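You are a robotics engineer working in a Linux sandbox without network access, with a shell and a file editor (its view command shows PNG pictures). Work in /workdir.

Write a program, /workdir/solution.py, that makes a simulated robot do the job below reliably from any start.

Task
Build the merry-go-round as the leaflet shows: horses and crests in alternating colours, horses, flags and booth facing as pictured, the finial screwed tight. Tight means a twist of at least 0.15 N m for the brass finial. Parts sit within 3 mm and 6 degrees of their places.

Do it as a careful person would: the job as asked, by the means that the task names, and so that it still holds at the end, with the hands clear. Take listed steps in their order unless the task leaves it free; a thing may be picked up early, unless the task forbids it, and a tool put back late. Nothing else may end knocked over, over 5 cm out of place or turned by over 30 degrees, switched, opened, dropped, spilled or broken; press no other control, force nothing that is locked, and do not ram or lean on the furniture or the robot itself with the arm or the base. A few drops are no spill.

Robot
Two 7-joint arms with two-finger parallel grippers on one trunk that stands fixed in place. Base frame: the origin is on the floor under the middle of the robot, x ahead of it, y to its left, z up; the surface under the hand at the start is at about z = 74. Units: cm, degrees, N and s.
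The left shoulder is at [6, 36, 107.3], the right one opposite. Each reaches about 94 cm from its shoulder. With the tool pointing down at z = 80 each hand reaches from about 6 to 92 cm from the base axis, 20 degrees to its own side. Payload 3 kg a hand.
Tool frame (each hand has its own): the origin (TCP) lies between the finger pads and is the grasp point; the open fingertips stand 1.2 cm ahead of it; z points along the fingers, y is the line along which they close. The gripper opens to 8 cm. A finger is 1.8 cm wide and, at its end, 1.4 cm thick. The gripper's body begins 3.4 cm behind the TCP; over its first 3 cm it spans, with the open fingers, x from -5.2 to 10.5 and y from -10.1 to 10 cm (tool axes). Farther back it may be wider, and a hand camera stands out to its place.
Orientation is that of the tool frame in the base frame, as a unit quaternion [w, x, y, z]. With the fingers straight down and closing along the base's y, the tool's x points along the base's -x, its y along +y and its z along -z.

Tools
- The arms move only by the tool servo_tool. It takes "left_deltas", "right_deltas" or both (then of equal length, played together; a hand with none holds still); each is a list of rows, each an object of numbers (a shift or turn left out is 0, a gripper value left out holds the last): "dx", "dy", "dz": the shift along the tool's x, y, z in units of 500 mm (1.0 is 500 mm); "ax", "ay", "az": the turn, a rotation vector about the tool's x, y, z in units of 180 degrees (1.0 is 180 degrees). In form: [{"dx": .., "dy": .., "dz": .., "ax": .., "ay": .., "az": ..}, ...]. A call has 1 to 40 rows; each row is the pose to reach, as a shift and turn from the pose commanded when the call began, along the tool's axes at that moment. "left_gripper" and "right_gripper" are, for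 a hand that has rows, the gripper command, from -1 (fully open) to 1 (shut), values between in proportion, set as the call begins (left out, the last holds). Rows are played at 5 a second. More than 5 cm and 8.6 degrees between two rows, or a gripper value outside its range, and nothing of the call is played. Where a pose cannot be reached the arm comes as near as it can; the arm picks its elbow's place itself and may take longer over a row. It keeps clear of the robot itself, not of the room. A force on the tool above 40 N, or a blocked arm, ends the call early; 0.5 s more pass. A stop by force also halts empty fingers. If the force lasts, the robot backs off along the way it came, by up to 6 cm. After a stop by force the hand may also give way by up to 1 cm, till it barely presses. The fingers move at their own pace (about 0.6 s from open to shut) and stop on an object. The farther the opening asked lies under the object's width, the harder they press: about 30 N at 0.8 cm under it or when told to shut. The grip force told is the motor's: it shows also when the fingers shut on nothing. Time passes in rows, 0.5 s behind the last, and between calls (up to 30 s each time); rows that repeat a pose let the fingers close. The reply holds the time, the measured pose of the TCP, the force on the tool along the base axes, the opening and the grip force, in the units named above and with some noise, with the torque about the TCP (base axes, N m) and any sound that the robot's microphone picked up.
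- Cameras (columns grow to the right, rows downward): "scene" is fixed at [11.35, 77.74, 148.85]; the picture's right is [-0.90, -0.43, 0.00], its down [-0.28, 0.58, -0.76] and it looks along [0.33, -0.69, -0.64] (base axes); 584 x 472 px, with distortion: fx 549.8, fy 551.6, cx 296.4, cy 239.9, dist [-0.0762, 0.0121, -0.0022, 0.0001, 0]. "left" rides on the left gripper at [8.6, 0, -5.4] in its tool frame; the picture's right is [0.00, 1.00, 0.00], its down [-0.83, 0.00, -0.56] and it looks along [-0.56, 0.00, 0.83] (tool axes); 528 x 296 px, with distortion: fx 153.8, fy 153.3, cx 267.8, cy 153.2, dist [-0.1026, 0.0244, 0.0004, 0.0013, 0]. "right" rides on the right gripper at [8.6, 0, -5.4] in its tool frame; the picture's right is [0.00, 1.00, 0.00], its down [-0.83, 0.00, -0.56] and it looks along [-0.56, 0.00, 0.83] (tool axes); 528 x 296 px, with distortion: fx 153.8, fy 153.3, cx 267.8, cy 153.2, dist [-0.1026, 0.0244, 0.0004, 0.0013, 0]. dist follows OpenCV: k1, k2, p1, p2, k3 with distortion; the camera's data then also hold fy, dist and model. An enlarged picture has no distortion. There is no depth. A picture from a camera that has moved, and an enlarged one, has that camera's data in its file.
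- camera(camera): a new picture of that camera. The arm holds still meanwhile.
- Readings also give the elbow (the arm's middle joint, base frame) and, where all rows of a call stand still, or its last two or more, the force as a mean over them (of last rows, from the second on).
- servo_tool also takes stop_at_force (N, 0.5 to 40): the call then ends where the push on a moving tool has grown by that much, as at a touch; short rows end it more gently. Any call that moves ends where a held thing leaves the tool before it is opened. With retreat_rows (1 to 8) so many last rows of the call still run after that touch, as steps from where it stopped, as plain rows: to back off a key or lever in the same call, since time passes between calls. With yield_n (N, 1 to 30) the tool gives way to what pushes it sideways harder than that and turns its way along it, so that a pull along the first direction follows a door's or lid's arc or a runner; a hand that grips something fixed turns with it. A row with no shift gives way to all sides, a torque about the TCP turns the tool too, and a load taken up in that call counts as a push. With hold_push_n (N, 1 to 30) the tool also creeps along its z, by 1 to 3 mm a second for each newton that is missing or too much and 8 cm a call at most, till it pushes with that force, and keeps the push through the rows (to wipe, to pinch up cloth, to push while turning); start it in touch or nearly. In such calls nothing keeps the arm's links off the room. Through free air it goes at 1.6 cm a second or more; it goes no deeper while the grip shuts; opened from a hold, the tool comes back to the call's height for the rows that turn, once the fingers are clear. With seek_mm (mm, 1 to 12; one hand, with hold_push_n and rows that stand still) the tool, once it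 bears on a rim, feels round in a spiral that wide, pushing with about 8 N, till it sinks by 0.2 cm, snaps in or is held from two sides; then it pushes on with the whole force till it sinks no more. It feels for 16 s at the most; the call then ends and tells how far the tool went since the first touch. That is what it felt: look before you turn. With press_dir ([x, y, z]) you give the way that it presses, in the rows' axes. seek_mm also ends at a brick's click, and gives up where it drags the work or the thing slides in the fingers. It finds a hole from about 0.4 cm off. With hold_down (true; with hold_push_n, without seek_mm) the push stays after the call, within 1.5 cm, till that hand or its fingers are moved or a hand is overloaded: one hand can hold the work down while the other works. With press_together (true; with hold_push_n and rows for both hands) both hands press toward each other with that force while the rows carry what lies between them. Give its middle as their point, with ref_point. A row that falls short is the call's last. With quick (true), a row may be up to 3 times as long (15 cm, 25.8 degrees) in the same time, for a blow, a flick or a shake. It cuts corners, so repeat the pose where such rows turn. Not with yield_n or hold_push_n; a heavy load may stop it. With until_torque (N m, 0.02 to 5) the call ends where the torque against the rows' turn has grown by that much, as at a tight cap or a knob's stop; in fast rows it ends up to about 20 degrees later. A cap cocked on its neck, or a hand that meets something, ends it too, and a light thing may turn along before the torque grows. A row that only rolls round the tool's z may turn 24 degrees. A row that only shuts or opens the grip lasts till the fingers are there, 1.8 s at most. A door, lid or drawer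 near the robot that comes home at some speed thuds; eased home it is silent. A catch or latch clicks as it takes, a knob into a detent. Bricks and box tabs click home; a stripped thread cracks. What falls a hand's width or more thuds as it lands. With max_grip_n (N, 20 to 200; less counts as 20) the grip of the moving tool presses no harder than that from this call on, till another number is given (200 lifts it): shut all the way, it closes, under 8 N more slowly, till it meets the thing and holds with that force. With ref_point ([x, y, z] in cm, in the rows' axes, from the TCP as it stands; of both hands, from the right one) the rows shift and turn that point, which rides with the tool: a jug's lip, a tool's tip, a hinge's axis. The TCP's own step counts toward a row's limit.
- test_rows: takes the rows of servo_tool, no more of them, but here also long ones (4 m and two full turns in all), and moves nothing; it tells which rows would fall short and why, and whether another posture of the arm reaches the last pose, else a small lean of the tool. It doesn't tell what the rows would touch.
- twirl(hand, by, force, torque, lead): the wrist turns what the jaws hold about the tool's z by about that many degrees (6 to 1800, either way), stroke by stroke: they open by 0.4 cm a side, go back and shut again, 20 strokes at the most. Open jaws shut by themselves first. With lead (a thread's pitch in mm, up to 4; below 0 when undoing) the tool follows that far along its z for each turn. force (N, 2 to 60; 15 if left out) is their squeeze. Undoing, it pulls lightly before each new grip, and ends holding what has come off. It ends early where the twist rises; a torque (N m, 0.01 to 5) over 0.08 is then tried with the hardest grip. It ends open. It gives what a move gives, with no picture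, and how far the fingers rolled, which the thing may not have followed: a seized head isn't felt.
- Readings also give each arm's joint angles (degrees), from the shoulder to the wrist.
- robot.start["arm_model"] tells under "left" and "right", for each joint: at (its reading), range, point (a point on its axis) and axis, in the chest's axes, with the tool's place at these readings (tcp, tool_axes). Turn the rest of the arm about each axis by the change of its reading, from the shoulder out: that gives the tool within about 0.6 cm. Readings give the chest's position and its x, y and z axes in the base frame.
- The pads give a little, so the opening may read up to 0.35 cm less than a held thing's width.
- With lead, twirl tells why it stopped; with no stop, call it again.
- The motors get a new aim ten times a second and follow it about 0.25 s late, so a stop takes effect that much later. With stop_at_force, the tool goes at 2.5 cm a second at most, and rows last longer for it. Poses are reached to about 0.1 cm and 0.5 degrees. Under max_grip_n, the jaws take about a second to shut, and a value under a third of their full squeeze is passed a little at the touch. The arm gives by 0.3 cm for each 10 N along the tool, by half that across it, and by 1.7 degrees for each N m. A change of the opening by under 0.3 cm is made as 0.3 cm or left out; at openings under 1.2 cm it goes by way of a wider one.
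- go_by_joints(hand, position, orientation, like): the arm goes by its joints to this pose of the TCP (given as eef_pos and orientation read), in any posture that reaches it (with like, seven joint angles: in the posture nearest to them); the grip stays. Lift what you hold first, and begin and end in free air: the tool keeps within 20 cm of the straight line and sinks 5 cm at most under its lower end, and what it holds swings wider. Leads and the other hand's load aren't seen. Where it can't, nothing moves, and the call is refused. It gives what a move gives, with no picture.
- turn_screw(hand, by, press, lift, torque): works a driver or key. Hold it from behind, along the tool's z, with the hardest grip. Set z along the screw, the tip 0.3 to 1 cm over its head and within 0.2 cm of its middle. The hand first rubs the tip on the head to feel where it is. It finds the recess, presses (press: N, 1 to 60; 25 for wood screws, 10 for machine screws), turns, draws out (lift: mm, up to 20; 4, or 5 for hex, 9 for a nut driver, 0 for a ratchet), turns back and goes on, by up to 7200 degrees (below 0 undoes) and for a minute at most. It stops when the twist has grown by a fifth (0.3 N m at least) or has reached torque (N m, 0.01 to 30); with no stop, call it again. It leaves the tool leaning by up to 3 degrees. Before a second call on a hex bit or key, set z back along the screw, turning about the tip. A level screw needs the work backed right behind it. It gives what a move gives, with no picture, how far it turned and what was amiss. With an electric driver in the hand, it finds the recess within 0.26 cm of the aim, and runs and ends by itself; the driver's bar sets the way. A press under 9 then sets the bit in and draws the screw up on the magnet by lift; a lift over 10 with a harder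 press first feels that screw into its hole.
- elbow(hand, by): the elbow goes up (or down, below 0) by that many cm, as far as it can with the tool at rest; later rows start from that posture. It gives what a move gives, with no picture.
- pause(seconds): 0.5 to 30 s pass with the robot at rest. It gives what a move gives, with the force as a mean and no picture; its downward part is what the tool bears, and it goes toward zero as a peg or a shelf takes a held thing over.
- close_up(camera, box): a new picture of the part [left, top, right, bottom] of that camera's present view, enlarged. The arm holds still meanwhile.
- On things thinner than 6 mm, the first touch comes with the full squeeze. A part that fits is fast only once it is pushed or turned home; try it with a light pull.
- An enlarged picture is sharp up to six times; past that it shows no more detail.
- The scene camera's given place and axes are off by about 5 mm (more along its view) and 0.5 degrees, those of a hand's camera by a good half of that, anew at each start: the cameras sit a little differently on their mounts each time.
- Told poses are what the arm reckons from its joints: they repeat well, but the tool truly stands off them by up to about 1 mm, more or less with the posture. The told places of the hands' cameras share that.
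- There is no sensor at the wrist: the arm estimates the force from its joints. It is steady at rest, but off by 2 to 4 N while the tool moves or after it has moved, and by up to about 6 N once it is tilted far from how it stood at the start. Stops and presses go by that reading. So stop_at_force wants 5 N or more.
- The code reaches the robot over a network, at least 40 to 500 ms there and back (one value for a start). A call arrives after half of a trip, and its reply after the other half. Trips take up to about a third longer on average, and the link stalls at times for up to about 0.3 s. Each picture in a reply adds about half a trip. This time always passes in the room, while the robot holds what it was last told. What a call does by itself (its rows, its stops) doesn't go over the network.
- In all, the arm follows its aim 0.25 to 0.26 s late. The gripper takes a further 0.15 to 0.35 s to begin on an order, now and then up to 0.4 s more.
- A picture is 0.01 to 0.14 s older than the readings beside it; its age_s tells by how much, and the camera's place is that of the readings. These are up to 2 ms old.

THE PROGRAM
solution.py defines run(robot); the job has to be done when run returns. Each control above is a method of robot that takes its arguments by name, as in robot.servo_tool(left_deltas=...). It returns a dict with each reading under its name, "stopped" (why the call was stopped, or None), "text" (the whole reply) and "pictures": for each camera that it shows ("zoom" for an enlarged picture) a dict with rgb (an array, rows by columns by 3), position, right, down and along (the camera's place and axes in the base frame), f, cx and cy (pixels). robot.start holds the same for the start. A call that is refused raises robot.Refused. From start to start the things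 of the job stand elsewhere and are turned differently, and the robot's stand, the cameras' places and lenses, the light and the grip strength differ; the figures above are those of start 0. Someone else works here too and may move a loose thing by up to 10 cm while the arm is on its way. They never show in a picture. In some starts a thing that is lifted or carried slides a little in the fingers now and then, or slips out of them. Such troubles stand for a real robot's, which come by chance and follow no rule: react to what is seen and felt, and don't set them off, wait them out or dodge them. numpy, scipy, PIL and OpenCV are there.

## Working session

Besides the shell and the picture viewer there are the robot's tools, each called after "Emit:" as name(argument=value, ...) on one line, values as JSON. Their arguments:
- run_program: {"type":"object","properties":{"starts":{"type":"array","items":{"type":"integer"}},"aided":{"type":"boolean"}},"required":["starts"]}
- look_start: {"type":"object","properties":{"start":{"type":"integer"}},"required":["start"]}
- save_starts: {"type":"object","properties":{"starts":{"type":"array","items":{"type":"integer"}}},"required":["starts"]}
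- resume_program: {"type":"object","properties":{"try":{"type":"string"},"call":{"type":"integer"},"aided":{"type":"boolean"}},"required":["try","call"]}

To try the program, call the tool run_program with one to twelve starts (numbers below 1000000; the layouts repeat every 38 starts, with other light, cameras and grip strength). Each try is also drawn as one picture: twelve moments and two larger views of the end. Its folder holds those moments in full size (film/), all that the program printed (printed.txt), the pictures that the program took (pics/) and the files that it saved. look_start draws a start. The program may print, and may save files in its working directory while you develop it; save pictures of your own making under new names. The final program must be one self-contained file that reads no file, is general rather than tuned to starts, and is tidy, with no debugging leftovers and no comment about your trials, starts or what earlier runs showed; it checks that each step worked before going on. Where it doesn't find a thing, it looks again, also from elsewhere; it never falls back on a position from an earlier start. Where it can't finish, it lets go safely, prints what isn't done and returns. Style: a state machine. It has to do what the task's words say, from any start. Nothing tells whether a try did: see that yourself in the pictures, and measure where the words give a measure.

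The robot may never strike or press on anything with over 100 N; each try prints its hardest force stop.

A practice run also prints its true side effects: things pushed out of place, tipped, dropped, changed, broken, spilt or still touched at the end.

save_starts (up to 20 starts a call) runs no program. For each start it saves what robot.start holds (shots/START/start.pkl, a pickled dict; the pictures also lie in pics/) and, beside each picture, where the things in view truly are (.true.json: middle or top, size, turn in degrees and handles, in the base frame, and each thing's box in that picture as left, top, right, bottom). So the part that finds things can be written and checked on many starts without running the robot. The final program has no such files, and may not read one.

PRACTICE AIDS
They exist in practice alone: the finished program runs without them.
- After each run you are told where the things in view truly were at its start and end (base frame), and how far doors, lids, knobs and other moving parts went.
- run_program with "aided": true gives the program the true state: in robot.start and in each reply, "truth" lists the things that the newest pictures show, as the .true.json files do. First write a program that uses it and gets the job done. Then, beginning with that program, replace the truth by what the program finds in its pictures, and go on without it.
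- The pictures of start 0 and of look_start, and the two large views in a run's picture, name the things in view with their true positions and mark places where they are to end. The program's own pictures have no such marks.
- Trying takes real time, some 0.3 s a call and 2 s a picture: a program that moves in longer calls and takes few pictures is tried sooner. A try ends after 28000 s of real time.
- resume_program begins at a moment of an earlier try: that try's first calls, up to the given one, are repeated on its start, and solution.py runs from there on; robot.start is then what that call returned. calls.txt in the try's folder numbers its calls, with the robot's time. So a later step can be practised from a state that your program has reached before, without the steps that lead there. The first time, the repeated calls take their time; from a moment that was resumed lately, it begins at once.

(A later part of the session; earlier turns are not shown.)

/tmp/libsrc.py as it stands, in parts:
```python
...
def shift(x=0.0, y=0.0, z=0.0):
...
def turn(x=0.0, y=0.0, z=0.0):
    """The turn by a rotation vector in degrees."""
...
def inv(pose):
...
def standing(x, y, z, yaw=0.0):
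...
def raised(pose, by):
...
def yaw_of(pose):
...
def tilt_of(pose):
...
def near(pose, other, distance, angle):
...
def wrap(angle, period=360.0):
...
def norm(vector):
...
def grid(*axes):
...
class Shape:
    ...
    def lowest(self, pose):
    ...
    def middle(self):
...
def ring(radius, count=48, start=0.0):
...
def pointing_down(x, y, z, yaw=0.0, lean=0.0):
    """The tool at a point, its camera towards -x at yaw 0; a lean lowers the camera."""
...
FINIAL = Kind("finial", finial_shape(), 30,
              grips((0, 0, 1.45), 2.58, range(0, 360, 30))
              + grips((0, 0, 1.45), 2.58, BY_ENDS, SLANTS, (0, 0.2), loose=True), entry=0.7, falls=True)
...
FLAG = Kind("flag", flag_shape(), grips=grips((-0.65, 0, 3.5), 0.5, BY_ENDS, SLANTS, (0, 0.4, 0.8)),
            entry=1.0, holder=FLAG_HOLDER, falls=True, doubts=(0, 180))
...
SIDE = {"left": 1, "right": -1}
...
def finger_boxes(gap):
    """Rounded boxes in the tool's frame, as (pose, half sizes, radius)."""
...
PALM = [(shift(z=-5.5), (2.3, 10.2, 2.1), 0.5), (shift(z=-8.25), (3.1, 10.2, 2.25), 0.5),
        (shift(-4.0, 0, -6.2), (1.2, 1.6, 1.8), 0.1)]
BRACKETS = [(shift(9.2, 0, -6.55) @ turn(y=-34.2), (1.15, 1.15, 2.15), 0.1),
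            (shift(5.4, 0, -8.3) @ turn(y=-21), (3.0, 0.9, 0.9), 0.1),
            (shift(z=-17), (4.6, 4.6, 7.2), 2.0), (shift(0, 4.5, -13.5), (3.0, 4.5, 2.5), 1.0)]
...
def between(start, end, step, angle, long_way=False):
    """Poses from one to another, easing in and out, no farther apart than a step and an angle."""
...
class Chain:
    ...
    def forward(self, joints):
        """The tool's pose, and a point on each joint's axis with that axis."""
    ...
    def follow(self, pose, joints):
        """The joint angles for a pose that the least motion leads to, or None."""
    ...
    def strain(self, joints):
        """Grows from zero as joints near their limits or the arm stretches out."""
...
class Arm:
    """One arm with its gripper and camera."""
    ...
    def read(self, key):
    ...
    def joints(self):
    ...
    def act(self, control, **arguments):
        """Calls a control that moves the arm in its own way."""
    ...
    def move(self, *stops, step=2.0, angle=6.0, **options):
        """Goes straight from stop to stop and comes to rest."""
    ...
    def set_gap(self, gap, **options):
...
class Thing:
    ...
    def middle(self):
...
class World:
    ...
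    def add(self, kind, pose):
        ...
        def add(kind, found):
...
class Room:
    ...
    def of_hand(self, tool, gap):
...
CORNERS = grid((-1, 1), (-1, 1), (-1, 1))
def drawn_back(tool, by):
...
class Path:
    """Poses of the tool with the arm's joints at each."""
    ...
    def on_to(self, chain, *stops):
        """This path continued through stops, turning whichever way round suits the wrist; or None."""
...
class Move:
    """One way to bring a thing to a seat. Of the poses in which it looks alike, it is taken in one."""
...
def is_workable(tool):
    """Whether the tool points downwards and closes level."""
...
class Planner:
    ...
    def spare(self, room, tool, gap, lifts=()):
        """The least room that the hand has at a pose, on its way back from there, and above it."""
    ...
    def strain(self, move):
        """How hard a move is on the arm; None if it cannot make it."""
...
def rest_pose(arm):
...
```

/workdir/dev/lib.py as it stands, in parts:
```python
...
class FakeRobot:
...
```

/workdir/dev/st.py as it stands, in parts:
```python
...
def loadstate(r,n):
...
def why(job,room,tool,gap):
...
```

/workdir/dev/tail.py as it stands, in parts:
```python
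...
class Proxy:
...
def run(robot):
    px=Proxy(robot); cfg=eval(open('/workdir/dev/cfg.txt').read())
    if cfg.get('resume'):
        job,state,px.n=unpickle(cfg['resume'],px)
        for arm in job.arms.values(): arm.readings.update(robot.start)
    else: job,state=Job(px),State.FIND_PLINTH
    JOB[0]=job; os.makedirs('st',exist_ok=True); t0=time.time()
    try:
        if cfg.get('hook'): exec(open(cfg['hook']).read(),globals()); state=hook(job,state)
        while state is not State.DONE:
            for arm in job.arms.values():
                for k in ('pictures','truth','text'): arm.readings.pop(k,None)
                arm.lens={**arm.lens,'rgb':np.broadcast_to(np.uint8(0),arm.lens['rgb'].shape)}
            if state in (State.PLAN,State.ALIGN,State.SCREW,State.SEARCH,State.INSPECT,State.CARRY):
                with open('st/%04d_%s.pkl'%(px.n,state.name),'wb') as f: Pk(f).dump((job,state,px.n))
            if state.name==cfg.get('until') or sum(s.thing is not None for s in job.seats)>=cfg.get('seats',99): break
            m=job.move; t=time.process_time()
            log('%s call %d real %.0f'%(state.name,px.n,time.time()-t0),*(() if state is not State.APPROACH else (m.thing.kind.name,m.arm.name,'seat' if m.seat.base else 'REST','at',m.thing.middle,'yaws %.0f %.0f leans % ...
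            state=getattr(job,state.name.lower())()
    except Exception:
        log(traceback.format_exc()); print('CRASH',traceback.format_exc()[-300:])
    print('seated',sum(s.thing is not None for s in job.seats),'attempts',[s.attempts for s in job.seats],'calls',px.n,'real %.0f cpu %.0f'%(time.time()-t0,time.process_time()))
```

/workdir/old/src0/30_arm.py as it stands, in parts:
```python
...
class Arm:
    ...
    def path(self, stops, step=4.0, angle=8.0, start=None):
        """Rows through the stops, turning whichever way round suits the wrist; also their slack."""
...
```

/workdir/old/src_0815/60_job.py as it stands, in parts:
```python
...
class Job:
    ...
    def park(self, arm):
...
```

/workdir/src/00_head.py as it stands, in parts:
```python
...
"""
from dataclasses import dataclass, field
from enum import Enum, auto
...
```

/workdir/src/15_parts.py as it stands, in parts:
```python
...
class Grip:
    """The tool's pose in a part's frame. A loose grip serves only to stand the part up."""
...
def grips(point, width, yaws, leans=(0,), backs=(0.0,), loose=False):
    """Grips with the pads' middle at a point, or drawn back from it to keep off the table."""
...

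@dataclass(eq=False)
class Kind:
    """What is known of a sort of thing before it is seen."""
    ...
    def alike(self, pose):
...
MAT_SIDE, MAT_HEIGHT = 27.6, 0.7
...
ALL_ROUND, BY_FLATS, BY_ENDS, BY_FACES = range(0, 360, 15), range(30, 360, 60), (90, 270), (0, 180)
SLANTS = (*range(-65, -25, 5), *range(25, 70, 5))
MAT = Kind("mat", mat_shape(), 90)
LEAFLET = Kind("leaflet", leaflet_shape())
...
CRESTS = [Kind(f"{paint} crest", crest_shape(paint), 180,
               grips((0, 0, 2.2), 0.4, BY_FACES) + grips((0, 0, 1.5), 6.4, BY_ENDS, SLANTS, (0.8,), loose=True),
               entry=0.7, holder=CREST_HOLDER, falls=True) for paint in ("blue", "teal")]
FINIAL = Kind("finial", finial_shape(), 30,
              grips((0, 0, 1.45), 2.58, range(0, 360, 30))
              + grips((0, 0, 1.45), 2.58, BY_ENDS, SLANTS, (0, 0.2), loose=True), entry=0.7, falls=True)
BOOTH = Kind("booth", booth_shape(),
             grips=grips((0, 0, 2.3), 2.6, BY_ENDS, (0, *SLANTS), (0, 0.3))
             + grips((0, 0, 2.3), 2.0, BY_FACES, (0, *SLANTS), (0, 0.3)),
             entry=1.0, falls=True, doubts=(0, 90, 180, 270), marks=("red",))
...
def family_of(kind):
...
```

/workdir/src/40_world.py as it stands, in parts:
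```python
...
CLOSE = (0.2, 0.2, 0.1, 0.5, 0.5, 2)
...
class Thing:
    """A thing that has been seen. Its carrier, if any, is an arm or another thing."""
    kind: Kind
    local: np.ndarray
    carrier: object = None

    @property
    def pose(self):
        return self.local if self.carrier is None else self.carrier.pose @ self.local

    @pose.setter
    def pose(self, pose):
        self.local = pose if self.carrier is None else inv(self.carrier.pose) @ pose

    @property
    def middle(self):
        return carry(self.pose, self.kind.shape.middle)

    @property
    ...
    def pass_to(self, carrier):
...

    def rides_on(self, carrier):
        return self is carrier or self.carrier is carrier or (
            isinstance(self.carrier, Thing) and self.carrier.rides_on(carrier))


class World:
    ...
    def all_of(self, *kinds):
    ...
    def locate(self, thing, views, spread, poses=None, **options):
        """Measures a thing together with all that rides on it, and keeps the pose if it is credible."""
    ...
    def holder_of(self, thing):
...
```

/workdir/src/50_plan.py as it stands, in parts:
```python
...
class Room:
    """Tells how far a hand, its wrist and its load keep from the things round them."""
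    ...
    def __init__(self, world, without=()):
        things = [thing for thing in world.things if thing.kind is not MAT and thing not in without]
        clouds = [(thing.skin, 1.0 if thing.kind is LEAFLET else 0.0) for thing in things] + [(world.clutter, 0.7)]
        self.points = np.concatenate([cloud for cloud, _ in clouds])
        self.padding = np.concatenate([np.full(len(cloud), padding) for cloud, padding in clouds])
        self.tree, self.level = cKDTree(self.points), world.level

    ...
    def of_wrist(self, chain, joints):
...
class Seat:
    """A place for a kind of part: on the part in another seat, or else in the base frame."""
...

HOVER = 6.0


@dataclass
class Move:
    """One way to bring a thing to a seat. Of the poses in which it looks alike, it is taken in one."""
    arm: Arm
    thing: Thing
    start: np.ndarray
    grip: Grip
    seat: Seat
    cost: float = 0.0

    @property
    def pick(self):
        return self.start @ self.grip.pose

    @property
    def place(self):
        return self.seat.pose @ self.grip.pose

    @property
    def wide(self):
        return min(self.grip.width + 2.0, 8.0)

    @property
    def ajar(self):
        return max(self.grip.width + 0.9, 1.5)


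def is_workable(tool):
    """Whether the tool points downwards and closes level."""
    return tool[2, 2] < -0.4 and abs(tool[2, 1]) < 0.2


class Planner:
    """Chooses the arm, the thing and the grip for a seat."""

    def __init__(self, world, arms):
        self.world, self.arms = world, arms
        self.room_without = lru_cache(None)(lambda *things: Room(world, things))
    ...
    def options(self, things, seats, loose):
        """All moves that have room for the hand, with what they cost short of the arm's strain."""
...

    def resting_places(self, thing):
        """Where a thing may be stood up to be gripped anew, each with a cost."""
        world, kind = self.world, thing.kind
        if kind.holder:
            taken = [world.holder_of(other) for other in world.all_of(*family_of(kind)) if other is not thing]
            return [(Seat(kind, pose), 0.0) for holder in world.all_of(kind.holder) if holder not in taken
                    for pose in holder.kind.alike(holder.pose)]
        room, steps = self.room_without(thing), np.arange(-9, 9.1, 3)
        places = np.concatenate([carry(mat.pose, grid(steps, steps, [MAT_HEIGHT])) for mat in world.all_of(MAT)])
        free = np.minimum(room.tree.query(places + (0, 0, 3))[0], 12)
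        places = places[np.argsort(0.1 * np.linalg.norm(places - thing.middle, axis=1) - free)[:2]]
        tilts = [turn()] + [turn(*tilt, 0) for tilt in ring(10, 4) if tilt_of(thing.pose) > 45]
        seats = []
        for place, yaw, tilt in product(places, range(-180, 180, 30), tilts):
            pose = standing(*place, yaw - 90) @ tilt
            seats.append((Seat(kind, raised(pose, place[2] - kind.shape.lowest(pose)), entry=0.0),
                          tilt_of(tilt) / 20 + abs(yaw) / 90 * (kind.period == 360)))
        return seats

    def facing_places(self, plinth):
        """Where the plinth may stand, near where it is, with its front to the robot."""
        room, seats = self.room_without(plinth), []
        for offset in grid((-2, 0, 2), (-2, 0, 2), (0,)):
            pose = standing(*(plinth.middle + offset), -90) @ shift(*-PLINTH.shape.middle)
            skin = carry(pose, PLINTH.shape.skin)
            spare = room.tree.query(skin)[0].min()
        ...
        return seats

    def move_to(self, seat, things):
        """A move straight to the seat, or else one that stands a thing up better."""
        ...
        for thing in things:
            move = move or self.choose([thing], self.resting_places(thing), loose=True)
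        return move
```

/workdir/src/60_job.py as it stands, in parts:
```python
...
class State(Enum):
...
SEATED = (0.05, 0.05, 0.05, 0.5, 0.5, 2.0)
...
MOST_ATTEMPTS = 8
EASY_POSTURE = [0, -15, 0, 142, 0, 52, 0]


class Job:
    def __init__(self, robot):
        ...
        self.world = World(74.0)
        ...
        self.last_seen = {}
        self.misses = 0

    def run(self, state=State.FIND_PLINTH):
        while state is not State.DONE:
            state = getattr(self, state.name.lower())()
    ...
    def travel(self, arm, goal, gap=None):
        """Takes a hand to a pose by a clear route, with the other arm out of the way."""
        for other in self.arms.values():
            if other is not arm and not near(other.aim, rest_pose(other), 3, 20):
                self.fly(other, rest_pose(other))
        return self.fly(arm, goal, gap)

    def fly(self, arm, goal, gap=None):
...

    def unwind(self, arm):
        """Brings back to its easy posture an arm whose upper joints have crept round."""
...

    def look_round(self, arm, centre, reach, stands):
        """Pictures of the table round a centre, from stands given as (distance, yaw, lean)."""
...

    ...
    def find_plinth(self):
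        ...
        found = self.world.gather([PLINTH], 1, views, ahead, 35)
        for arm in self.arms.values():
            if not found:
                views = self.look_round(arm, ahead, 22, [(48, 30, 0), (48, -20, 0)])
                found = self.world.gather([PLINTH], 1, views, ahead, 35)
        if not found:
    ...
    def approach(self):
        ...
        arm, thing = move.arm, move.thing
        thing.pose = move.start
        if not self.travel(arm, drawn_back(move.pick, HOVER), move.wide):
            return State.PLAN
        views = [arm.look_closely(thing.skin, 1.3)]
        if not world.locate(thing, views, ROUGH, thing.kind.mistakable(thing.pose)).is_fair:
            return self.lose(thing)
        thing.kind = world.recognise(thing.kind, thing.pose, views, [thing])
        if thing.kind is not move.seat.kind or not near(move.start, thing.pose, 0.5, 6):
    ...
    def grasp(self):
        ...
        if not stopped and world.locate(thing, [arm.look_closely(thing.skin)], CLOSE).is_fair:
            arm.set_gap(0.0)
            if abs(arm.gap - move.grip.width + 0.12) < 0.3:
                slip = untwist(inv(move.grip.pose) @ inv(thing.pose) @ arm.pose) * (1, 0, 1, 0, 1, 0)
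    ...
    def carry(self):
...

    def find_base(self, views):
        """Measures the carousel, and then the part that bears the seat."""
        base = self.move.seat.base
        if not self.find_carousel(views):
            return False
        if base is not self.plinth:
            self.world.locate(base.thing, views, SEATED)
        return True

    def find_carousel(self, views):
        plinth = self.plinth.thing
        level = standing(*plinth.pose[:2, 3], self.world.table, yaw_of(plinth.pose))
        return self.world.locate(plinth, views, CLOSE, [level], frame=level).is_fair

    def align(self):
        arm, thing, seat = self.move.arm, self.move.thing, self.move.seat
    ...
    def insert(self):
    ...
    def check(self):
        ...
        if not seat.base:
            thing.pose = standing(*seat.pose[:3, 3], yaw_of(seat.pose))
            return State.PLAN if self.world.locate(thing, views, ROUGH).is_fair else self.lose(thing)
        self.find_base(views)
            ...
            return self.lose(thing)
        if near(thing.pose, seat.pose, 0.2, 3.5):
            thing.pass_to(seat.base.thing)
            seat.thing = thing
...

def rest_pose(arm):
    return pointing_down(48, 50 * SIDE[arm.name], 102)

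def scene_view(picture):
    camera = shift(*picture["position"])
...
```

```bash
cd /workdir; python - <<'E'
p='src/15_parts.py'; s=open(p).read()
s=s.replace('''grips((0, 0, 2.2), 0.4, BY_FACES) + grips((0, 0, 1.5), 6.4, BY_ENDS, SLANTS, (0.8,), loose=True),''','''grips((0, 0, 2.2), 0.4, BY_FACES) + grips((0, 0, 1.6), 6.4, BY_ENDS, loose=True)
               + grips((0, 0, 1.5), 6.4, BY_ENDS, SLANTS, (0.8,), loose=True),''')
open(p,'w').write(s)
p='src/50_plan.py'; s=open(p).read()
s=s.replace("1.0 if thing.kind is LEAFLET","0.6 if thing.kind is LEAFLET")
a=s.index('    def resting_places'); b=s.index('    def facing_places')
s=s[:a]+'''    def resting_places(self, thing, goal):
        """Where a thing may be stood up to be gripped anew, each with the cost of going on from there."""
        world, kind = self.world, thing.kind

        def onward(pose):
            return min((move.cost for move in self.options([Thing(kind, pose)], [(goal, 0.0)], False)), default=9.0)

        if kind.holder:
            taken = [world.holder_of(other) for other in world.all_of(*family_of(kind))]
            seats = [Seat(kind, local, Seat(holder.kind, holder.pose, thing=holder))
                     for holder in world.all_of(kind.holder) if holder not in taken
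                     for local in holder.kind.alike(np.eye(4))]
            return [(seat, onward(seat.pose)) for seat in seats]
        room, steps = self.room_without(thing), np.arange(-9, 9.1, 3)
        places = np.concatenate([carry(mat.pose, grid(steps, steps, [MAT_HEIGHT])) for mat in world.all_of(MAT)])
        free = np.minimum(room.tree.query(places + (0, 0, 3))[0], 12)
        awkward = 0.1 * np.linalg.norm(places - thing.middle, axis=1) + 0.5 * np.maximum(45 - places[:, 0], 0)
        tilts = [turn()] + [turn(*tilt, 0) for tilt in ring(10, 4) if tilt_of(thing.pose) > 45]
        seats = []
        for place, yaw in product(places[np.argsort(awkward - free)[:2]], range(0, 360, 30)):
            cost = onward(standing(*place, yaw))
            for pose in (standing(*place, yaw) @ tilt for tilt in tilts):
                seats.append((Seat(kind, raised(pose, place[2] - kind.shape.lowest(pose)), entry=0.0),
                              cost + tilt_of(pose) / 20))
        return seats

'''+s[b:]
s=s.replace("self.resting_places(thing), loose","self.resting_places(thing, seat), loose")
open(p,'w').write(s)

p='src/40_world.py'; s=open(p).read()
s=s.replace('''    def rides_on(self, carrier):''','''    @property
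    def root(self):
        return self.carrier.root if isinstance(self.carrier, Thing) else self

    def rides_on(self, carrier):''')
open(p,'w').write(s)

p='src/60_job.py'; s=open(p).read()
a=s.index('    def find_base'); b=s.index('    def align')
s=s[:a]+'''    def find_base(self, views):
        """Measures the carousel or the holder as a whole, and then the part that bears the seat."""
        base = self.move.seat.base.thing
        root = base.root
        level = standing(*root.pose[:2, 3], self.world.level(root.middle), yaw_of(root.pose))
        if not self.world.locate(root, views, CLOSE, [level], frame=level).is_fair:
            return False
        if base is not root:
            self.world.locate(base, views, SEATED)
        return True

'''+s[b:]
s=s.replace('''        if near(thing.pose, seat.pose, 0.2, 3.5):
''','''        if seat not in self.seats:
            return State.PLAN
        if near(thing.pose, seat.pose, 0.2, 3.5):
''')
s=s.replace('''            arm.set_gap(0.0)
''','''            holder = world.holder_of(thing)
            if holder and tilt_of(thing.pose) < 3:
                holder.pose = standing(*thing.pose[:3, 3], yaw_of(thing.pose))
            arm.set_gap(0.0)
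''')
open(p,'w').write(s)
p='dev/tail.py'; s=open(p).read()
s=s.replace("'seat' if m.seat.base else 'REST'","'seat' if m.seat in job.seats else 'REST'")
open(p,'w').write(s)
E
python - <<'E'
import sys; sys.path.insert(0,'/workdir/dev')
from st import *
job=loadstate('014',293); W=job.world
def show(m):
    print(m and (m.thing.kind.name,m.arm.name,m.seat.pose[:3,3],round(tilt_of(m.seat.pose)),'yaws %.0f %.0f leans %.0f %.0f cost %.2f'%(wrap(yaw_of(m.pick)-180),wrap(yaw_of(m.place)-180),180-tilt_of(m.pick),180-tilt_of(m.place),m.cost)),'%.1fs'%(time.time()-t))
for seat in job.seats:
    if seat.thing is None:
        t=time.time(); P=Planner(W,job.arms.values())
        th=[t for t in W.all_of(seat.kind) if t.carrier is None]
        m=P.move_to(seat,th); show(m)
        x=m.thing if m else th[0]; x.pose=seat.pose; x.pass_to(seat.base.thing); seat.thing=x
E
```

```text
('teal crest', 'right', array([ 57.11, -19.88,  74.65]), 0, 'yaws 2 4 leans 0 0 cost 2.32') 1.6s
('canopy', 'left', array([65.54, -2.06, 85.26]), 1, 'yaws 10 -3 leans 0 1 cost 1.13') 0.7s
None 5.2s
('booth', 'right', array([ 70.61, -34.89,  74.82]), 0, 'yaws 93 -30 leans 0 0 cost 3.58') 59.3s
('flag', 'right', array([55.51, -2.48, 75.65]), 0, 'yaws -175 178 leans 50 50 cost 5.90') 4.1s
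('flag', 'right', array([55.29, -7.67, 75.65]), 0, 'yaws -176 178 leans 35 35 cost 5.97') 2.7s
```

```bash
cd /workdir; python - <<'E'
import sys; sys.path.insert(0,'/workdir/dev')
from st import *
job=loadstate('014',293); W=job.world
print(W.clutter.min(0),W.clutter.max(0),W.table)
fin=W.all_of(FINIAL)[0]; P=Planner(W,job.arms.values())
print(fin.pose, FINIAL.shape.lowest(fin.pose))
for g in FINIAL.grips:
    tool=fin.pose@g.pose
    if g.loose and is_workable(tool) and g.cost%0.125<1e-6: print('%.0f/%.0f:%.2f'%(wrap(yaw_of(tool)-180),180-tilt_of(tool),P.room_without().of_hand(tool,4.58)),end=' ')
print()
for seat in job.seats[:-2]:
    if seat.thing is None:
        x=[t for t in W.all_of(seat.kind) if t.carrier is None][0]; x.pose=seat.pose; x.pass_to(seat.base.thing); seat.thing=x
P=Planner(W,job.arms.values()); seat=job.seats[-2]; th=min(W.all_of(FLAG),key=lambda t:t.middle[0])
for g in FLAG.grips[::3]:
    m=Move(job.arms['right'],th,th.pose,g,seat)
    if m.place[2,2]<0 and m.place[0,2]>0: print('%.0f/%.0f: %.2f %.2f %s'%(wrap(yaw_of(m.pick)-180),180-tilt_of(m.pick),P.spare(P.room_without(),m.pick,m.wide),P.spare(P.room_without(th),m.place,m.ajar,(1,2.2,3.5)),P.strain(m)),why(job,None,m.pick,m.wide),why(job,None,raised(m.place,3.5),m.ajar))
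E
```

```text
[ 62.86 -68.06  74.95] [ 76.36 -56.06  82.45] 73.95189805543738
[[ -0.89  -0.02   0.45  43.48]
 [  0.45  -0.03   0.89 -38.44]
 [ -0.     1.     0.03  75.14]
 [  0.     0.     0.     1.  ]] 73.88534920498961
-117/23:-0.94 -117/28:-0.94 -117/33:-0.94 -117/38:-0.94 -117/43:-1.53 -117/48:-2.51 -117/53:-3.67 -117/58:-4.80 63/63:-2.18 63/58:-2.16 63/53:-1.98 63/48:-1.59 63/43:-1.03 63/38:-0.94 63/33:-0.94 63/28:-0.94 63/23:-0.94 
5/25: -0.13 -0.02 None [('flag', np.float64(-0.13))] []
5/30: 0.03 0.39 1.757959754895856 [('flag', np.float64(0.08))] []
5/35: 0.20 0.82 None [('flag', np.float64(0.28))] []
5/40: 0.36 1.34 None [('flag', np.float64(0.42))] []
5/45: 0.51 1.44 None [('flag', np.float64(0.53))] []
5/50: 0.23 1.34 None [('plinth', np.float64(0.23)), ('leaflet', np.float64(0.23)), ('mat', np.float64(0.23)), ('platform', np.float64(0.23)), ('canopy', np.float64(0.23)), ('brown horse', np.float64(0.23)), ('white horse', np.float64(0.23)), ('white horse', np.float64(0.23)), ('white horse', np.float64(0.23)), ('brown horse', np.float64(0.23)), ('brown horse', np.float64(0.23)), ('horse holder', np.float64(0.23)), ('horse holder', np.float64(0.23)), ('horse holder', np.float64(0.23)), ('horse holder', np.float64(0.23)), ('horse holder', np.float64(0.23)), ('horse holder', np.float64(0.23)), ('mat', np.float64(0.23)), ('upper deck', np.float64(0.23)), ('column', np.float64(0.23)), ('teal crest', np.float64(0.23)), ('blue crest', np.float64(0.23)), ('teal crest', np.float64(0.23)), ('blue crest', np.float64(0.23)), ('teal crest', np.float64(0.23)), ('blue crest', np.float64(0.23)), ('crest holder', np.float64(0.23)), ('crest holder', np.float64(0.23)), ('crest holder', np.float64(0.23)), ('crest holder', np.float64(0.23)), ('crest holder', np.float64(0.23)), ('crest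 holder', np.float64(0.23)), ('flag', np.float64(0.23)), ('flag', np.float64(0.23)), ('flag holder', np.float64(0.23)), ('flag holder', np.float64(0.23)), ('booth', np.float64(0.23)), ('finial', np.float64(0.23)), ('clutter', np.float64(0.23))] []
5/55: -0.56 0.54 None [('plinth', np.float64(-0.56)), ('leaflet', np.float64(-0.56)), ('mat', np.float64(-0.56)), ('platform', np.float64(-0.56)), ('canopy', np.float64(-0.56)), ('brown horse', np.float64(-0.56)), ('white horse', np.float64(-0.56)), ('white horse', np.float64(-0.56)), ('white horse', np.float64(-0.56)), ('brown horse', np.float64(-0.56)), ('brown horse', np.float64(-0.56)), ('horse holder', np.float64(-0.56)), ('horse holder', np.float64(-0.56)), ('horse holder', np.float64(-0.56)), ('horse holder', np.float64(-0.56)), ('horse holder', np.float64(-0.56)), ('horse holder', np.float64(-0.56)), ('mat', np.float64(-0.56)), ('upper deck', np.float64(-0.56)), ('column', np.float64(-0.56)), ('teal crest', np.float64(-0.56)), ('blue crest', np.float64(-0.56)), ('teal crest', np.float64(-0.56)), ('blue crest', np.float64(-0.56)), ('teal crest', np.float64(-0.56)), ('blue crest', np.float64(-0.56)), ('crest holder', np.float64(-0.56)), ('crest holder', np.float64(-0.56)), ('crest holder', np.float64(-0.56)), ('crest holder', np.float64(-0.56)), ('crest holder', np.float64(-0.56)), ('crest holder', np.float64(-0.56)), ('flag', np.float64(-0.56)), ('flag', np.float64(-0.56)), ('flag holder', np.float64(-0.56)), ('flag holder', np.float64(-0.56)), ('booth', np.float64(-0.56)), ('finial', np.float64(-0.56)), ('clutter', np.float64(-0.56))] []
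5/60: -1.63 -0.49 None [('plinth', np.float64(-1.63)), ('leaflet', np.float64(-1.63)), ('mat', np.float64(-1.63)), ('platform', np.float64(-1.63)), ('canopy', np.float64(-1.63)), ('brown horse', np.float64(-1.63)), ('white horse', np.float64(-1.63)), ('white horse', np.float64(-1.63)), ('white horse', np.float64(-1.63)), ('brown horse', np.float64(-1.63)), ('brown horse', np.float64(-1.63)), ('horse holder', np.float64(-1.63)), ('horse holder', np.float64(-1.63)), ('horse holder', np.float64(-1.63)), ('horse holder', np.float64(-1.63)), ('horse holder', np.float64(-1.63)), ('horse holder', np.float64(-1.63)), ('mat', np.float64(-1.63)), ('upper deck', np.float64(-1.63)), ('column', np.float64(-1.63)), ('teal crest', np.float64(-1.63)), ('blue crest', np.float64(-1.63)), ('teal crest', np.float64(-1.63)), ('blue crest', np.float64(-1.63)), ('teal crest', np.float64(-1.63)), ('blue crest', np.float64(-1.63)), ('crest holder', np.float64(-1.63)), ('crest holder', np.float64(-1.63)), ('crest holder', np.float64(-1.63)), ('crest holder', np.float64(-1.63)), ('crest holder', np.float64(-1.63)), ('crest holder', np.float64(-1.63)), ('flag', np.float64(-1.63)), ('flag', np.float64(-1.63)), ('flag holder', np.float64(-1.63)), ('flag holder', np.float64(-1.63)), ('booth', np.float64(-1.63)), ('finial', np.float64(-1.63)), ('clutter', np.float64(-1.63))] []
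5/65: -2.71 -1.57 None [('plinth', np.float64(-2.71)), ('leaflet', np.float64(-2.71)), ('mat', np.float64(-2.71)), ('platform', np.float64(-2.71)), ('canopy', np.float64(-2.71)), ('brown horse', np.float64(-2.71)), ('white horse', np.float64(-2.71)), ('white horse', np.float64(-2.71)), ('white horse', np.float64(-2.71)), ('brown horse', np.float64(-2.71)), ('brown horse', np.float64(-2.71)), ('horse holder', np.float64(-2.71)), ('horse holder', np.float64(-2.71)), ('horse holder', np.float64(-2.71)), ('horse holder', np.float64(-2.71)), ('horse holder', np.float64(-2.71)), ('horse holder', np.float64(-2.71)), ('mat', np.float64(-2.71)), ('upper deck', np.float64(-2.71)), ('column', np.float64(-2.71)), ('teal crest', np.float64(-2.71)), ('blue crest', np.float64(-2.71)), ('teal crest', np.float64(-2.71)), ('blue crest', np.float64(-2.71)), ('teal crest', np.float64(-2.71)), ('blue crest', np.float64(-2.71)), ('crest holder', np.float64(-2.71)), ('crest holder', np.float64(-2.71)), ('crest holder', np.float64(-2.71)), ('crest holder', np.float64(-2.71)), ('crest holder', np.float64(-2.71)), ('crest holder', np.float64(-2.71)), ('flag', np.float64(-2.71)), ('flag', np.float64(-2.71)), ('flag holder', np.float64(-2.71)), ('flag holder', np.float64(-2.71)), ('booth', np.float64(-2.71)), ('finial', np.float64(-2.71)), ('clutter', np.float64(-2.71))] []
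-175/65: 0.79 1.48 None [] []
-175/60: 0.79 1.47 None [] []
-175/55: 0.75 1.46 None [] []
-175/50: 0.63 0.80 2.0 [] []
-175/45: 0.51 0.09 1.377056369005728 [('flag', np.float64(0.53))] []
-175/40: 0.36 -0.28 0.6268250907149694 [('flag', np.float64(0.42))] []
-175/35: 0.20 -0.58 0.2223773200435543 [('flag', np.float64(0.28))] []
-175/30: 0.03 -0.13 0.2 [('flag', np.float64(0.08))] []
```

```bash
cd /workdir; python - <<'E'
import sys; sys.path.insert(0,'/workdir/dev')
from st import *
job=loadstate('014',293); W=job.world
fin=W.all_of(FINIAL)[0]; P=Planner(W,job.arms.values())
g=[g for g in FINIAL.grips if g.loose and is_workable(fin.pose@g.pose)][0]; tool=fin.pose@g.pose
print(tool[:3,3],why(job,None,tool,4.58)[:2],W.level(tool[:3,3]),[m.pose[:3,3] for m in W.all_of(MAT)])
a=job.arms['right']; print(a.joints)
for lean in (30,40):
  tool=pointing_down(53.85,-39.8,78.5,5,lean); p=Path([a.aim],[a.joints])
  for stop in (raised(tool,12),drawn_back(tool,6),tool):
    q=p.on_to(a.chain,stop)
    if q is None:
        j=p.postures[-1]
        for ps in between(p.poses[-1],stop,3.5,7.5):
            k=a.chain.follow(ps,j)
            if k is None: print('fail at',ps[:3,3],j); break
            j=k
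        break
    p=q; print(lean,p.postures[-1].round(),a.chain.forward(p.postures[-1])[1][[3,4]].round().ravel())
E
```

```text
[ 44.2  -37.01  75.56] [('plinth', np.float64(0.21)), ('leaflet', np.float64(0.21))] 73.95189805543738 [array([63.76, 27.  , 74.12]), array([ 64.3 , -29.21,  74.07])]
[ 42.   45.2 -14.6  71.9  11.6  64.7  59.2]
30 [-48.   7.  35. 156. -30. -12.  12.] [ 16. -41. 138.  36. -43. 104.]
30 [-26.  17.  16. 160.  -8. -26.  -9.] [ 22. -41. 135.  33. -40.  97.]
30 [-21.  30.  13. 152.  -3. -31. -13.] [ 28. -42. 130.  36. -39.  92.]
40 [ 22.  13. -38. 158. -37. -33.  21.] [ 20. -36. 137.  35. -45. 101.]
fail at [ 52.06 -39.96  87.04] [  2.44  12.25 -16.7  159.32 -27.74 -33.    11.33]
```

```bash
cd /workdir; python - <<'E'
import sys; sys.path.insert(0,'/workdir/dev')
from st import *
job=loadstate('014',293); W=job.world
fin=W.all_of(FINIAL)[0]; P=Planner(W,job.arms.values())
g=[g for g in FINIAL.grips if g.loose and is_workable(fin.pose@g.pose)][0]; tool=fin.pose@g.pose
print(min(why(job,None,tool,4.58),key=lambda x:x[1]),P.room_without().of_hand(tool,4.58),tool.round(2))
R=P.room_without(); loc=carry(inv(tool),R.points)
for pose,half,radius in finger_boxes(4.58)+PALM+BRACKETS:
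    c=carry(tool@pose,CORNERS*np.subtract(half,radius)); print(np.round((c[:,2]-W.level(c)).min()-radius,2),end=' ')
E
```

```text
('flag', np.float64(-0.94)) -0.9411670730910124 [[  0.41   0.89  -0.17  44.2 ]
 [  0.82  -0.45  -0.35 -37.01]
 [ -0.39   0.    -0.92  75.56]
 [  0.     0.     0.     1.  ]]
0.21 1.72 2.92 0.21 1.72 2.92 3.3 5.38 6.79 1.95 4.45 9.46 10.18 
```

```bash
cd /workdir/dev; python - <<'E'
from lib import *
r=FakeRobot(1); rd=dict(r.start); a=Arm(r,'right',rd); C=a.chain; rest=rest_pose(a)
j=C.follow(rest,np.array([0,-15,0,142,0,52,0.]))
def null(j):
    tool,p,ax=C.forward(j); J=np.c_[np.cross(ax,tool[:3,3]-p)/30,ax].T; return np.linalg.svd(J)[2][-1]
P=[]
for sgn in (1,-1):
    k=j.copy(); prev=null(k); prev=prev*np.sign(prev[2])*sgn
    for i in range(60):
        n=null(k); n*=np.sign(n@prev); prev=n; k2=C.follow(rest,k+4*n)
        if k2 is None: break
        k=k2
        if i%6==5: P.append(k.copy()); print(sgn,k.round(),C.forward(k)[1][3].round())
print()
for k in [j]+P:
  s=''
  for fx,fy in ((36,-45),(40,-28),(40,-48),(46,-38),(54,-40),(62,-33),(66,-48)):
    best_=9
    for lean in (35,40,45):
        pick=pointing_down(fx,fy,78.5,0,lean); place=pointing_down(fx+1,fy+35,79.4,0,lean)
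        p=Path([rest],[k]).on_to(C,raised(pick,10),drawn_back(pick,6),pick,raised(pick,5),raised(place,5),place,drawn_back(place,6))
        if p: best_=min(best_,p.strain)
    s+=' %4.1f'%best_
  print(k.round(),s)
E
```

```text
1 [-24. -14.   5. 143.   2.  52. -20.] [  7. -35. 140.]
1 [-40. -15.  21. 142.   7.  52. -24.] [  7. -33. 140.]
1 [-56. -18.  37. 142.  13.  53. -29.] [  8. -30. 139.]
1 [-71. -23.  52. 142.  22.  55. -35.] [ 10. -27. 138.]
1 [-84. -31.  63. 141.  32.  59. -43.] [ 12. -22. 136.]
1 [-94. -44.  69. 139.  45.  67. -52.] [ 15. -17. 132.]
1 [-101.  -58.   72.  138.   56.   78.  -60.] [ 18. -12. 126.]
1 [-107.  -74.   71.  136.   65.   91.  -66.] [ 22. -10. 119.]
1 [-113.  -89.   68.  135.   74.  105.  -71.] [ 25. -10. 111.]
1 [-120. -105.   63.  135.   82.  119.  -73.] [ 28. -12. 103.]
-1 [  9. -16. -27. 142.  -9.  52. -11.] [  5. -40. 140.]
-1 [ 25. -19. -42. 142. -16.  53.  -6.] [  4. -43. 139.]
-1 [ 39. -25. -56. 141. -25.  56.   1.] [  3. -47. 138.]
-1 [ 51. -35. -66. 140. -37.  62.  10.] [  2. -53. 135.]
-1 [ 59. -48. -71. 139. -49.  70.  18.] [  2. -59. 130.]
-1 [ 66. -64. -72. 137. -59.  82.  25.] [  2. -64. 124.]
-1 [ 72. -79. -70. 136. -68.  95.  31.] [  4. -67. 116.]
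-1 [ 78. -95. -67. 135. -76. 110.  35.] [  7. -69. 108.]
-1 [  84. -106.  -63.  134.  -83.  121.   37.] [ 10. -68. 102.]
-1 [  81. -101.  -64.  135.  -80.  116.   36.] [  9. -68. 105.]

[ -7. -15. -11. 143.  -3.  52. -16.]   9.0  9.0  9.0  9.0  1.0  0.7  1.0
[-24. -14.   5. 143.   2.  52. -20.]   9.0  9.0  9.0  9.0  1.0  0.7  0.8
[-40. -15.  21. 142.   7.  52. -24.]   9.0  9.0  9.0  1.0  1.0  0.8  0.2
[-56. -18.  37. 142.  13.  53. -29.]   1.0  1.3  9.0  1.0  1.0  0.9  0.2
[-71. -23.  52. 142.  22.  55. -35.]   1.0  0.8  1.0  1.0  1.0  1.0  0.3
[-84. -31.  63. 141.  32.  59. -43.]   1.0  0.9  1.0  1.0  1.0  1.1  0.4
[-94. -44.  69. 139.  45.  67. -52.]   1.0  1.2  1.0  0.0  0.0  0.0  0.1
[-101.  -58.   72.  138.   56.   78.  -60.]   1.0  0.6  0.7  0.0  0.0  0.0  0.0
[-107.  -74.   71.  136.   65.   91.  -66.]   1.0  0.9  1.0  0.2  0.1  0.4  0.1
[-113.  -89.   68.  135.   74.  105.  -71.]   1.0  1.1  1.0  0.9  1.0  1.0  1.0
[-120. -105.   63.  135.   82.  119.  -73.]   1.0  1.1  1.0  0.9  1.0  1.0  1.0
[  9. -16. -27. 142.  -9.  52. -11.]   9.0  9.0  9.0  9.0  9.0  1.0  0.2
[ 25. -19. -42. 142. -16.  53.  -6.]   9.0  9.0  9.0  9.0  9.0  1.0  0.1
[ 39. -25. -56. 141. -25.  56.   1.]   9.0  2.0  9.0  9.0  9.0  1.0  9.0
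[ 51. -35. -66. 140. -37.  62.  10.]   1.0  2.0  0.3  1.1  9.0  1.0  0.4
[ 59. -48. -71. 139. -49.  70.  18.]   1.0  2.0  0.2  0.8  0.3  1.0  0.0
[ 66. -64. -72. 137. -59.  82.  25.]   1.0  2.0  1.0  0.3  0.0  0.4  0.0
[ 72. -79. -70. 136. -68.  95.  31.]   1.0  2.0  1.0  1.0  1.0  0.9  1.0
[ 78. -95. -67. 135. -76. 110.  35.]   1.0  2.0  1.3  1.0  1.0  1.1  1.0
[  84. -106.  -63.  134.  -83.  121.   37.]   1.0  2.0  1.4  1.0  1.0  1.1  1.0
[  81. -101.  -64.  135.  -80.  116.   36.]   1.0  2.0  1.4  1.0  1.0  1.1  1.0
```

```bash
cd /workdir; python - <<'E'
p='src/15_parts.py'; s=open(p).read()
s=s.replace('''@dataclass(eq=False)
class Kind:''','''def lengthwise(length):
    """Loose grips on both ends of a part that lies on its side."""
    return [Grip(turn(x=-90) @ grip.pose, length, grip.cost, True)
            for grip in grips((0, -length / 2, 0), length, BY_FACES, (-40, -20, 0, 20))]


@dataclass(eq=False)
class Kind:''')
s=s.replace('''grips((0, 0, 1.45), 2.58, range(0, 360, 30))
              + grips((0, 0, 1.45), 2.58, BY_ENDS, SLANTS, (0, 0.2), loose=True), entry=0.7, falls=True)''','''grips((0, 0, 1.45), 2.58, range(0, 360, 30)) + lengthwise(3.3)
              + grips((0, 0, 1.45), 2.58, BY_ENDS, (-90, *SLANTS, 90), (0, 0.2), loose=True), entry=0.7, falls=True)''')
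s=s.replace('''             + grips((0, 0, 2.3), 2.0, BY_FACES, (0, *SLANTS), (0, 0.3)),''','''             + grips((0, 0, 2.3), 2.0, BY_FACES, (0, *SLANTS), (0, 0.3)) + lengthwise(4.8),''')
open(p,'w').write(s)

p='src/50_plan.py'; s=open(p).read()
a=s.index('HOVER = 6.0'); b=s.index('    def facing_places')
s=s[:a]+'''HOVER = 6.0
# Joint angles of the right arm at rest: with its elbow up, then swung outwards and inwards.
POSTURES = np.array([(-7, -15, -11, 143, -3, 52, -16), (59, -48, -71, 139, -49, 70, 18), (66, -64, -72, 137, -59, 82, 25),
                     (-94, -44, 69, 139, 45, 67, -52), (-101, -58, 72, 138, 56, 78, -60)], float)


def rest_pose(arm):
    return pointing_down(48, 50 * SIDE[arm.name], 102)


def rest_postures(arm):
    mirror = np.array([-SIDE[arm.name], 1] * 4)[:7]
    return [arm.chain.follow(rest_pose(arm), posture * mirror) for posture in POSTURES]


def is_wound_up(arm):
    return np.abs(arm.joints[[0, 2]]).max() > 80


@dataclass
class Move:
    """One way to bring a thing to a seat. Of the poses in which it looks alike, it is taken in one."""
    thing: Thing
    start: np.ndarray
    grip: Grip
    seat: Seat
    cost: float
    arm: Arm = None
    posture: np.ndarray = None       # to be taken first, at rest

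    @property
    def pick(self):
        return self.start @ self.grip.pose

    @property
    def place(self):
        return self.seat.pose @ self.grip.pose

    @property
    def wide(self):
        return min(self.grip.width + 2.0, 8.0)

    @property
    def ajar(self):
        return max(self.grip.width + 0.9, 1.5)


def is_workable(tool):
    """Whether the tool points downwards and closes level."""
    return tool[2, 2] < -0.4 and abs(tool[2, 1]) < 0.15


def turned_away(tool):
    """Grows from zero as the tool turns its camera from the robot's side."""
    return abs(wrap(yaw_of(tool) - 180)) / 400


class Planner:
    """Chooses the thing, the grip, the arm and its posture for a seat."""

    def __init__(self, world, arms, failed):
        self.world, self.arms, self.failed = world, arms, failed
        self.room_without = lru_cache(None)(lambda *things: Room(world, things))
        self.postures = lru_cache(None)(rest_postures)
        self.spares = {}

    def spare(self, room, tool, gap, lift=0.0):
        """The least room that the hand has at a pose, on its way back from there, and above it."""
        key = room, gap, (tool + 1e-6).round(2).tobytes()
        if key not in self.spares:
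            poses = [drawn_back(tool, by) for by in (0, 1, 2, 4, HOVER)]
            poses += [raised(tool, by) for by in np.arange(lift, 0.5, -1.5)]
            self.spares[key] = Room.FAR
            for pose in poses:
                if self.spares[key] > 0:
                    self.spares[key] = min(self.spares[key], room.of_hand(pose, gap))
        return self.spares[key]

    def options(self, things, seats, loose=False):
        """The moves that leave room for the hand, cheapest first, each with the cost of its tightness."""
        moves = []
        for thing in things:
            picks = [(start, grip, start @ grip.pose) for start in thing.kind.alike(thing.pose)
                     for grip in thing.kind.grips if (loose or not grip.loose) and is_workable(start @ grip.pose)]
            for (start, grip, pick), (seat, cost) in product(picks, seats):
                place = seat.pose @ grip.pose
                if is_workable(place):
                    looks_outwards = seat.base and seat.local[:2, 3] @ (seat.local @ grip.pose)[:2, 0] < -1
                    cost += grip.cost + turned_away(pick) + turned_away(place) + 0.6 * bool(looks_outwards)
                    cost += 0.01 * (pick[0, 3] + norm(pick[:3, 3] - place[:3, 3]))
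                    moves.append(Move(thing, start, grip, seat, cost))
        for move in sorted(moves, key=lambda move: move.cost):
            spare = self.spare(self.room_without(), move.pick, move.wide)
            if spare > 0.15:
                room = self.room_without(move.thing)
                spare = min(spare, self.spare(room, move.place, move.ajar, move.seat.entry + 2.5))
            if spare > 0.15:
                yield move, 1.5 * max(0.8 - spare, 0)

    def strain(self, move, chain, path):
        """How hard a move is on an arm that begins with a path; infinite if it cannot make it."""
        strain = 0.0
        for tool, room in ((move.pick, self.room_without()), (move.place, self.room_without(move.thing))):
            path = path.on_to(chain, raised(tool, 10), drawn_back(tool, HOVER), tool)
            if path is None or room.of_wrist(chain, path.postures[-1]) < 0.5:
                return np.inf
            strain += chain.strain(path.postures[-1])
            path = path.on_to(chain, raised(tool, 10))
            if path is None:
                return np.inf
        return strain + path.strain

    def beginnings(self, move):
        """The arms and postures that may begin a move, as (cost, arm, posture)."""
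        for arm in self.arms:
            if not any(other is arm and near(pick, move.pick, 1, 4) for other, pick in self.failed):
                across = 0.04 * max(-SIDE[arm.name] * (move.pick[1, 3] + move.place[1, 3]), 0)
                yield across + 0.5 * is_wound_up(arm), arm, None
                for number, posture in enumerate(self.postures(arm)):
                    yield across + 0.4 + 0.1 * number, arm, posture

    def choose(self, things, seats, loose=False):
        chosen, least = None, np.inf
        for move, tightness in islice(self.options(things, seats, loose), 30):
            if move.cost > least - 0.15:
                break
            for cost, arm, posture in sorted(self.beginnings(move), key=lambda beginning: beginning[0]):
                cost += move.cost + tightness
                if cost < least - 0.15:
                    path = Path([arm.aim], [arm.joints]) if posture is None else Path([rest_pose(arm)], [posture])
                    cost += self.strain(move, arm.chain, path)
                    if cost < least:
                        chosen, least = replace(move, arm=arm, posture=posture, cost=cost), cost
        return chosen

    def resting_places(self, thing, goal):
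        """Where a thing may be put down to be gripped anew, each with the cost of going on from there."""
        world, kind = self.world, thing.kind

        def onward(pose):
            options = self.options([Thing(kind, pose)], [(goal, 0.0)])
            return next((move.cost + tightness for move, tightness in options), 6.0)

        if kind.holder:
            taken = [world.holder_of(other) for other in world.all_of(*family_of(kind))]
            seats = [Seat(kind, local, Seat(holder.kind, holder.pose, thing=holder))
                     for holder in world.all_of(kind.holder) if holder not in taken
                     for local in holder.kind.alike(np.eye(4))]
            return [(seat, onward(seat.pose)) for seat in seats]
        room, steps = self.room_without(thing), np.arange(-9, 9.1, 3)
        places = np.concatenate([carry(mat.pose, grid(steps, steps, [MAT_HEIGHT])) for mat in world.all_of(MAT)])
        free = np.minimum(room.tree.query(places + (0, 0, 3))[0], 12)
        awkward = 0.1 * np.linalg.norm(places - thing.middle, axis=1) + 0.5 * np.maximum(52 - places[:, 0], 0)
        lies, seats = tilt_of(thing.pose) > 45, []
        for place, yaw in product(places[np.argsort(awkward - free)[:2]], range(0, 360, 30)):
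            upright = standing(*place, yaw)
            cost = onward(upright)
            poses = [(upright, cost)]
            if lies:
                poses += [(upright @ turn(*tilt, 0), cost + 0.5) for tilt in ring(10, 4)]
                poses += [(upright @ shift(*(thing.pose[:3, 3] - thing.middle)) @ shift(*-thing.pose[:3, 3]) @ thing.pose, 9.0)]
            seats += [(Seat(kind, raised(pose, place[2] - kind.shape.lowest(pose)), entry=0.0), cost)
                      for pose, cost in poses]
        return seats

'''+s[b:]
s=s.replace("upright @ shift(*(thing.pose[:3, 3] - thing.middle)) @ shift(*-thing.pose[:3, 3]) @ thing.pose","upright @ shift(*-thing.middle) @ thing.pose")
open(p,'w').write(s)
p='src/00_head.py'; s=open(p).read()
s=s.replace("import dataclass, field","import dataclass, field, replace")
open(p,'w').write(s)

p='src/60_job.py'; s=open(p).read()
s=s.replace('''EASY_POSTURE = [0, -15, 0, 142, 0, 52, 0]
''','')
s=s.replace('''        for arm in self.arms.values():
            self.unwind(arm)
        planner, plinth = Planner(self.world, self.arms.values()), self.plinth.thing
''','''        planner, plinth = Planner(self.world, self.arms.values(), self.failed), self.plinth.thing
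''')
s=s.replace('''        self.misses = 0

    def run''','''        self.misses = 0
        self.failed = []

    def run''')
a=s.index('    def unwind'); b=s.index('    def look_round')
s=s[:a]+'''    def park(self, arm, posture=None):
        """Takes an arm to its rest, and there into a given posture or out of a wound-up one."""
        pose = rest_pose(arm)
        if not near(arm.aim, pose, 1, 5) and not self.fly(arm, pose):
            return False
        if posture is not None or is_wound_up(arm):
            posture = rest_postures(arm)[0] if posture is None else posture
            arm.act("go_by_joints", position=pose[:3, 3].tolist(), orientation=[0, 0, 1, 0], like=posture.tolist())
        return True

'''+s[b:]
s=s.replace('''            if other is not arm and not near(other.aim, rest_pose(other), 3, 20):
                self.fly(other, rest_pose(other))
''','''            if other is not arm:
                self.park(other)
''')
s=s.replace('''        thing.pose = move.start
        if not self.travel(arm, drawn_back(move.pick, HOVER), move.wide):
            return State.PLAN
''','''        thing.pose = move.start
        if move.posture is not None:
            self.park(arm, move.posture)
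        if not self.travel(arm, drawn_back(move.pick, HOVER), move.wide):
            self.failed.append((arm, move.pick))
            return State.PLAN
''')
a=s.index('def rest_pose'); b=s.index('def scene_view')
s=s[:a]+s[b:]
open(p,'w').write(s)
p='dev/tail.py'; s=open(p).read()
s=s.replace("        for arm in job.arms.values(): arm.readings.update(robot.start)\n","        for arm in job.arms.values(): arm.readings.update(robot.start)\n        for k,v in vars(Job(Proxy(type('R',(),dict(start={**job.arms['left'].readings,'pictures':{n:a.lens for n,a in job.arms.items()}},Refused=None))))).items(): job.__dict__.setdefault(k,v)\n")
s=s.replace("cost %.2f'%(","cost %.2f %s'%(").replace("m.cost))))","m.cost,m.posture))))")
open(p,'w').write(s)
E
cat >> dev/st.py <<'E'
def show(m,t):
    if m is None: return 'NONE %.0fs'%(time.time()-t)
    return '%s %s%s y%.0f>%.0f l%.0f>%.0f c%.1f %.0fs'%(m.thing.kind.name,m.arm.name[0],'' if m.posture is None else '@%d'%m.posture[0],wrap(yaw_of(m.pick)-180),wrap(yaw_of(m.place)-180),180-tilt_of(m.pick),180-tilt_of(m.place),m.cost,time.time()-t)
def dryrun(job,quiet=False):
    W=job.world; out=[]
    def goto(m):
        a=m.arm
        if m.posture is not None: a.aim=rest_pose(a); j=m.posture
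        else: j=a.joints
        p=Path([a.aim],[j]).on_to(a.chain,raised(m.pick,10),m.pick,raised(m.pick,10),raised(m.place,10),m.place,drawn_back(m.place,6))
        for o in job.arms.values():
            o.aim=rest_pose(o); o.readings[o.name+'_joint angles']=rest_postures(o)[0]
        if p: a.aim=p.poses[-1]; a.readings[a.name+'_joint angles']=p.postures[-1]
    pl=job.plinth.thing
    if job.seats[0].thing is None and abs(wrap(yaw_of(pl.pose)+90))>15:
        t=time.time(); P=Planner(W,job.arms.values(),[]); m=P.choose([pl],P.facing_places(pl)); 
        if not quiet or m is None: out.append(show(m,t))
        if m: goto(m); pl.pose=m.seat.pose
    for seat in job.seats:
        for k in range(4):
            if seat.thing is not None: break
            t=time.time(); P=Planner(W,job.arms.values(),[])
            th=[x for x in W.all_of(seat.kind) if x.carrier is None]
            m=P.move_to(seat,th)
            if not quiet or m is None or m.seat is not seat or m.cost>3.5 or time.time()-t>8: out.append(('' if m is None or m.seat is seat else 'REST%d '%tilt_of(m.seat.pose))+(seat.kind.name+' ' if m is None else '')+show(m,t))
            if m is not None: goto(m)
            if m is None or m.seat is seat or k==3:
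                x=m.thing if m else th[0] if th else W.add(seat.kind,seat.pose); x.pose=seat.pose; x.pass_to(seat.base.thing); seat.thing=x
            else: m.thing.pose=m.seat.pose if tilt_of(m.seat.pose)>45 else standing(*m.seat.pose[:2,3],W.level(m.seat.pose[:3,3]),yaw_of(m.seat.pose))
    return out
E
python - <<'E'
import sys; sys.path.insert(0,'/workdir/dev')
from st import *
job=loadstate('014',293); print('\n'.join(dryrun(job)))
E
```

```text
REST0 teal crest r y2>4 l0>0 c2.3 1s
teal crest r y-86>27 l0>1 c1.1 0s
canopy l y10>-3 l0>1 c1.1 0s
REST87 finial r y-27>3 l2>2 c10.6 1s
REST0 finial r y93>0 l53>35 c4.0 1s
finial r y0>-3 l0>1 c1.5 0s
REST0 booth r y93>-30 l0>0 c3.7 5s
booth r y60>-2 l25>25 c2.7 1s
flag r@66 y5>-2 l40>40 c3.5 2s
flag r y4>-2 l35>35 c3.3 1s
```

```bash
cd /workdir; python - <<'E'
p='src/60_job.py'; s=open(p).read()
s=s.replace('''            thing.pose = standing(*seat.pose[:3, 3], yaw_of(seat.pose))
''','''            thing.pose = seat.pose if tilt_of(seat.pose) > 45 else standing(*seat.pose[:3, 3], yaw_of(seat.pose))
''')
open(p,'w').write(s)
E
echo "{'resume':'/workdir/runs/014_start1/st/0293_PLAN.pkl'}" > dev/cfg.txt;  cat src/*.py dev/tail.py > solution.py
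```

```text
(no output)
```

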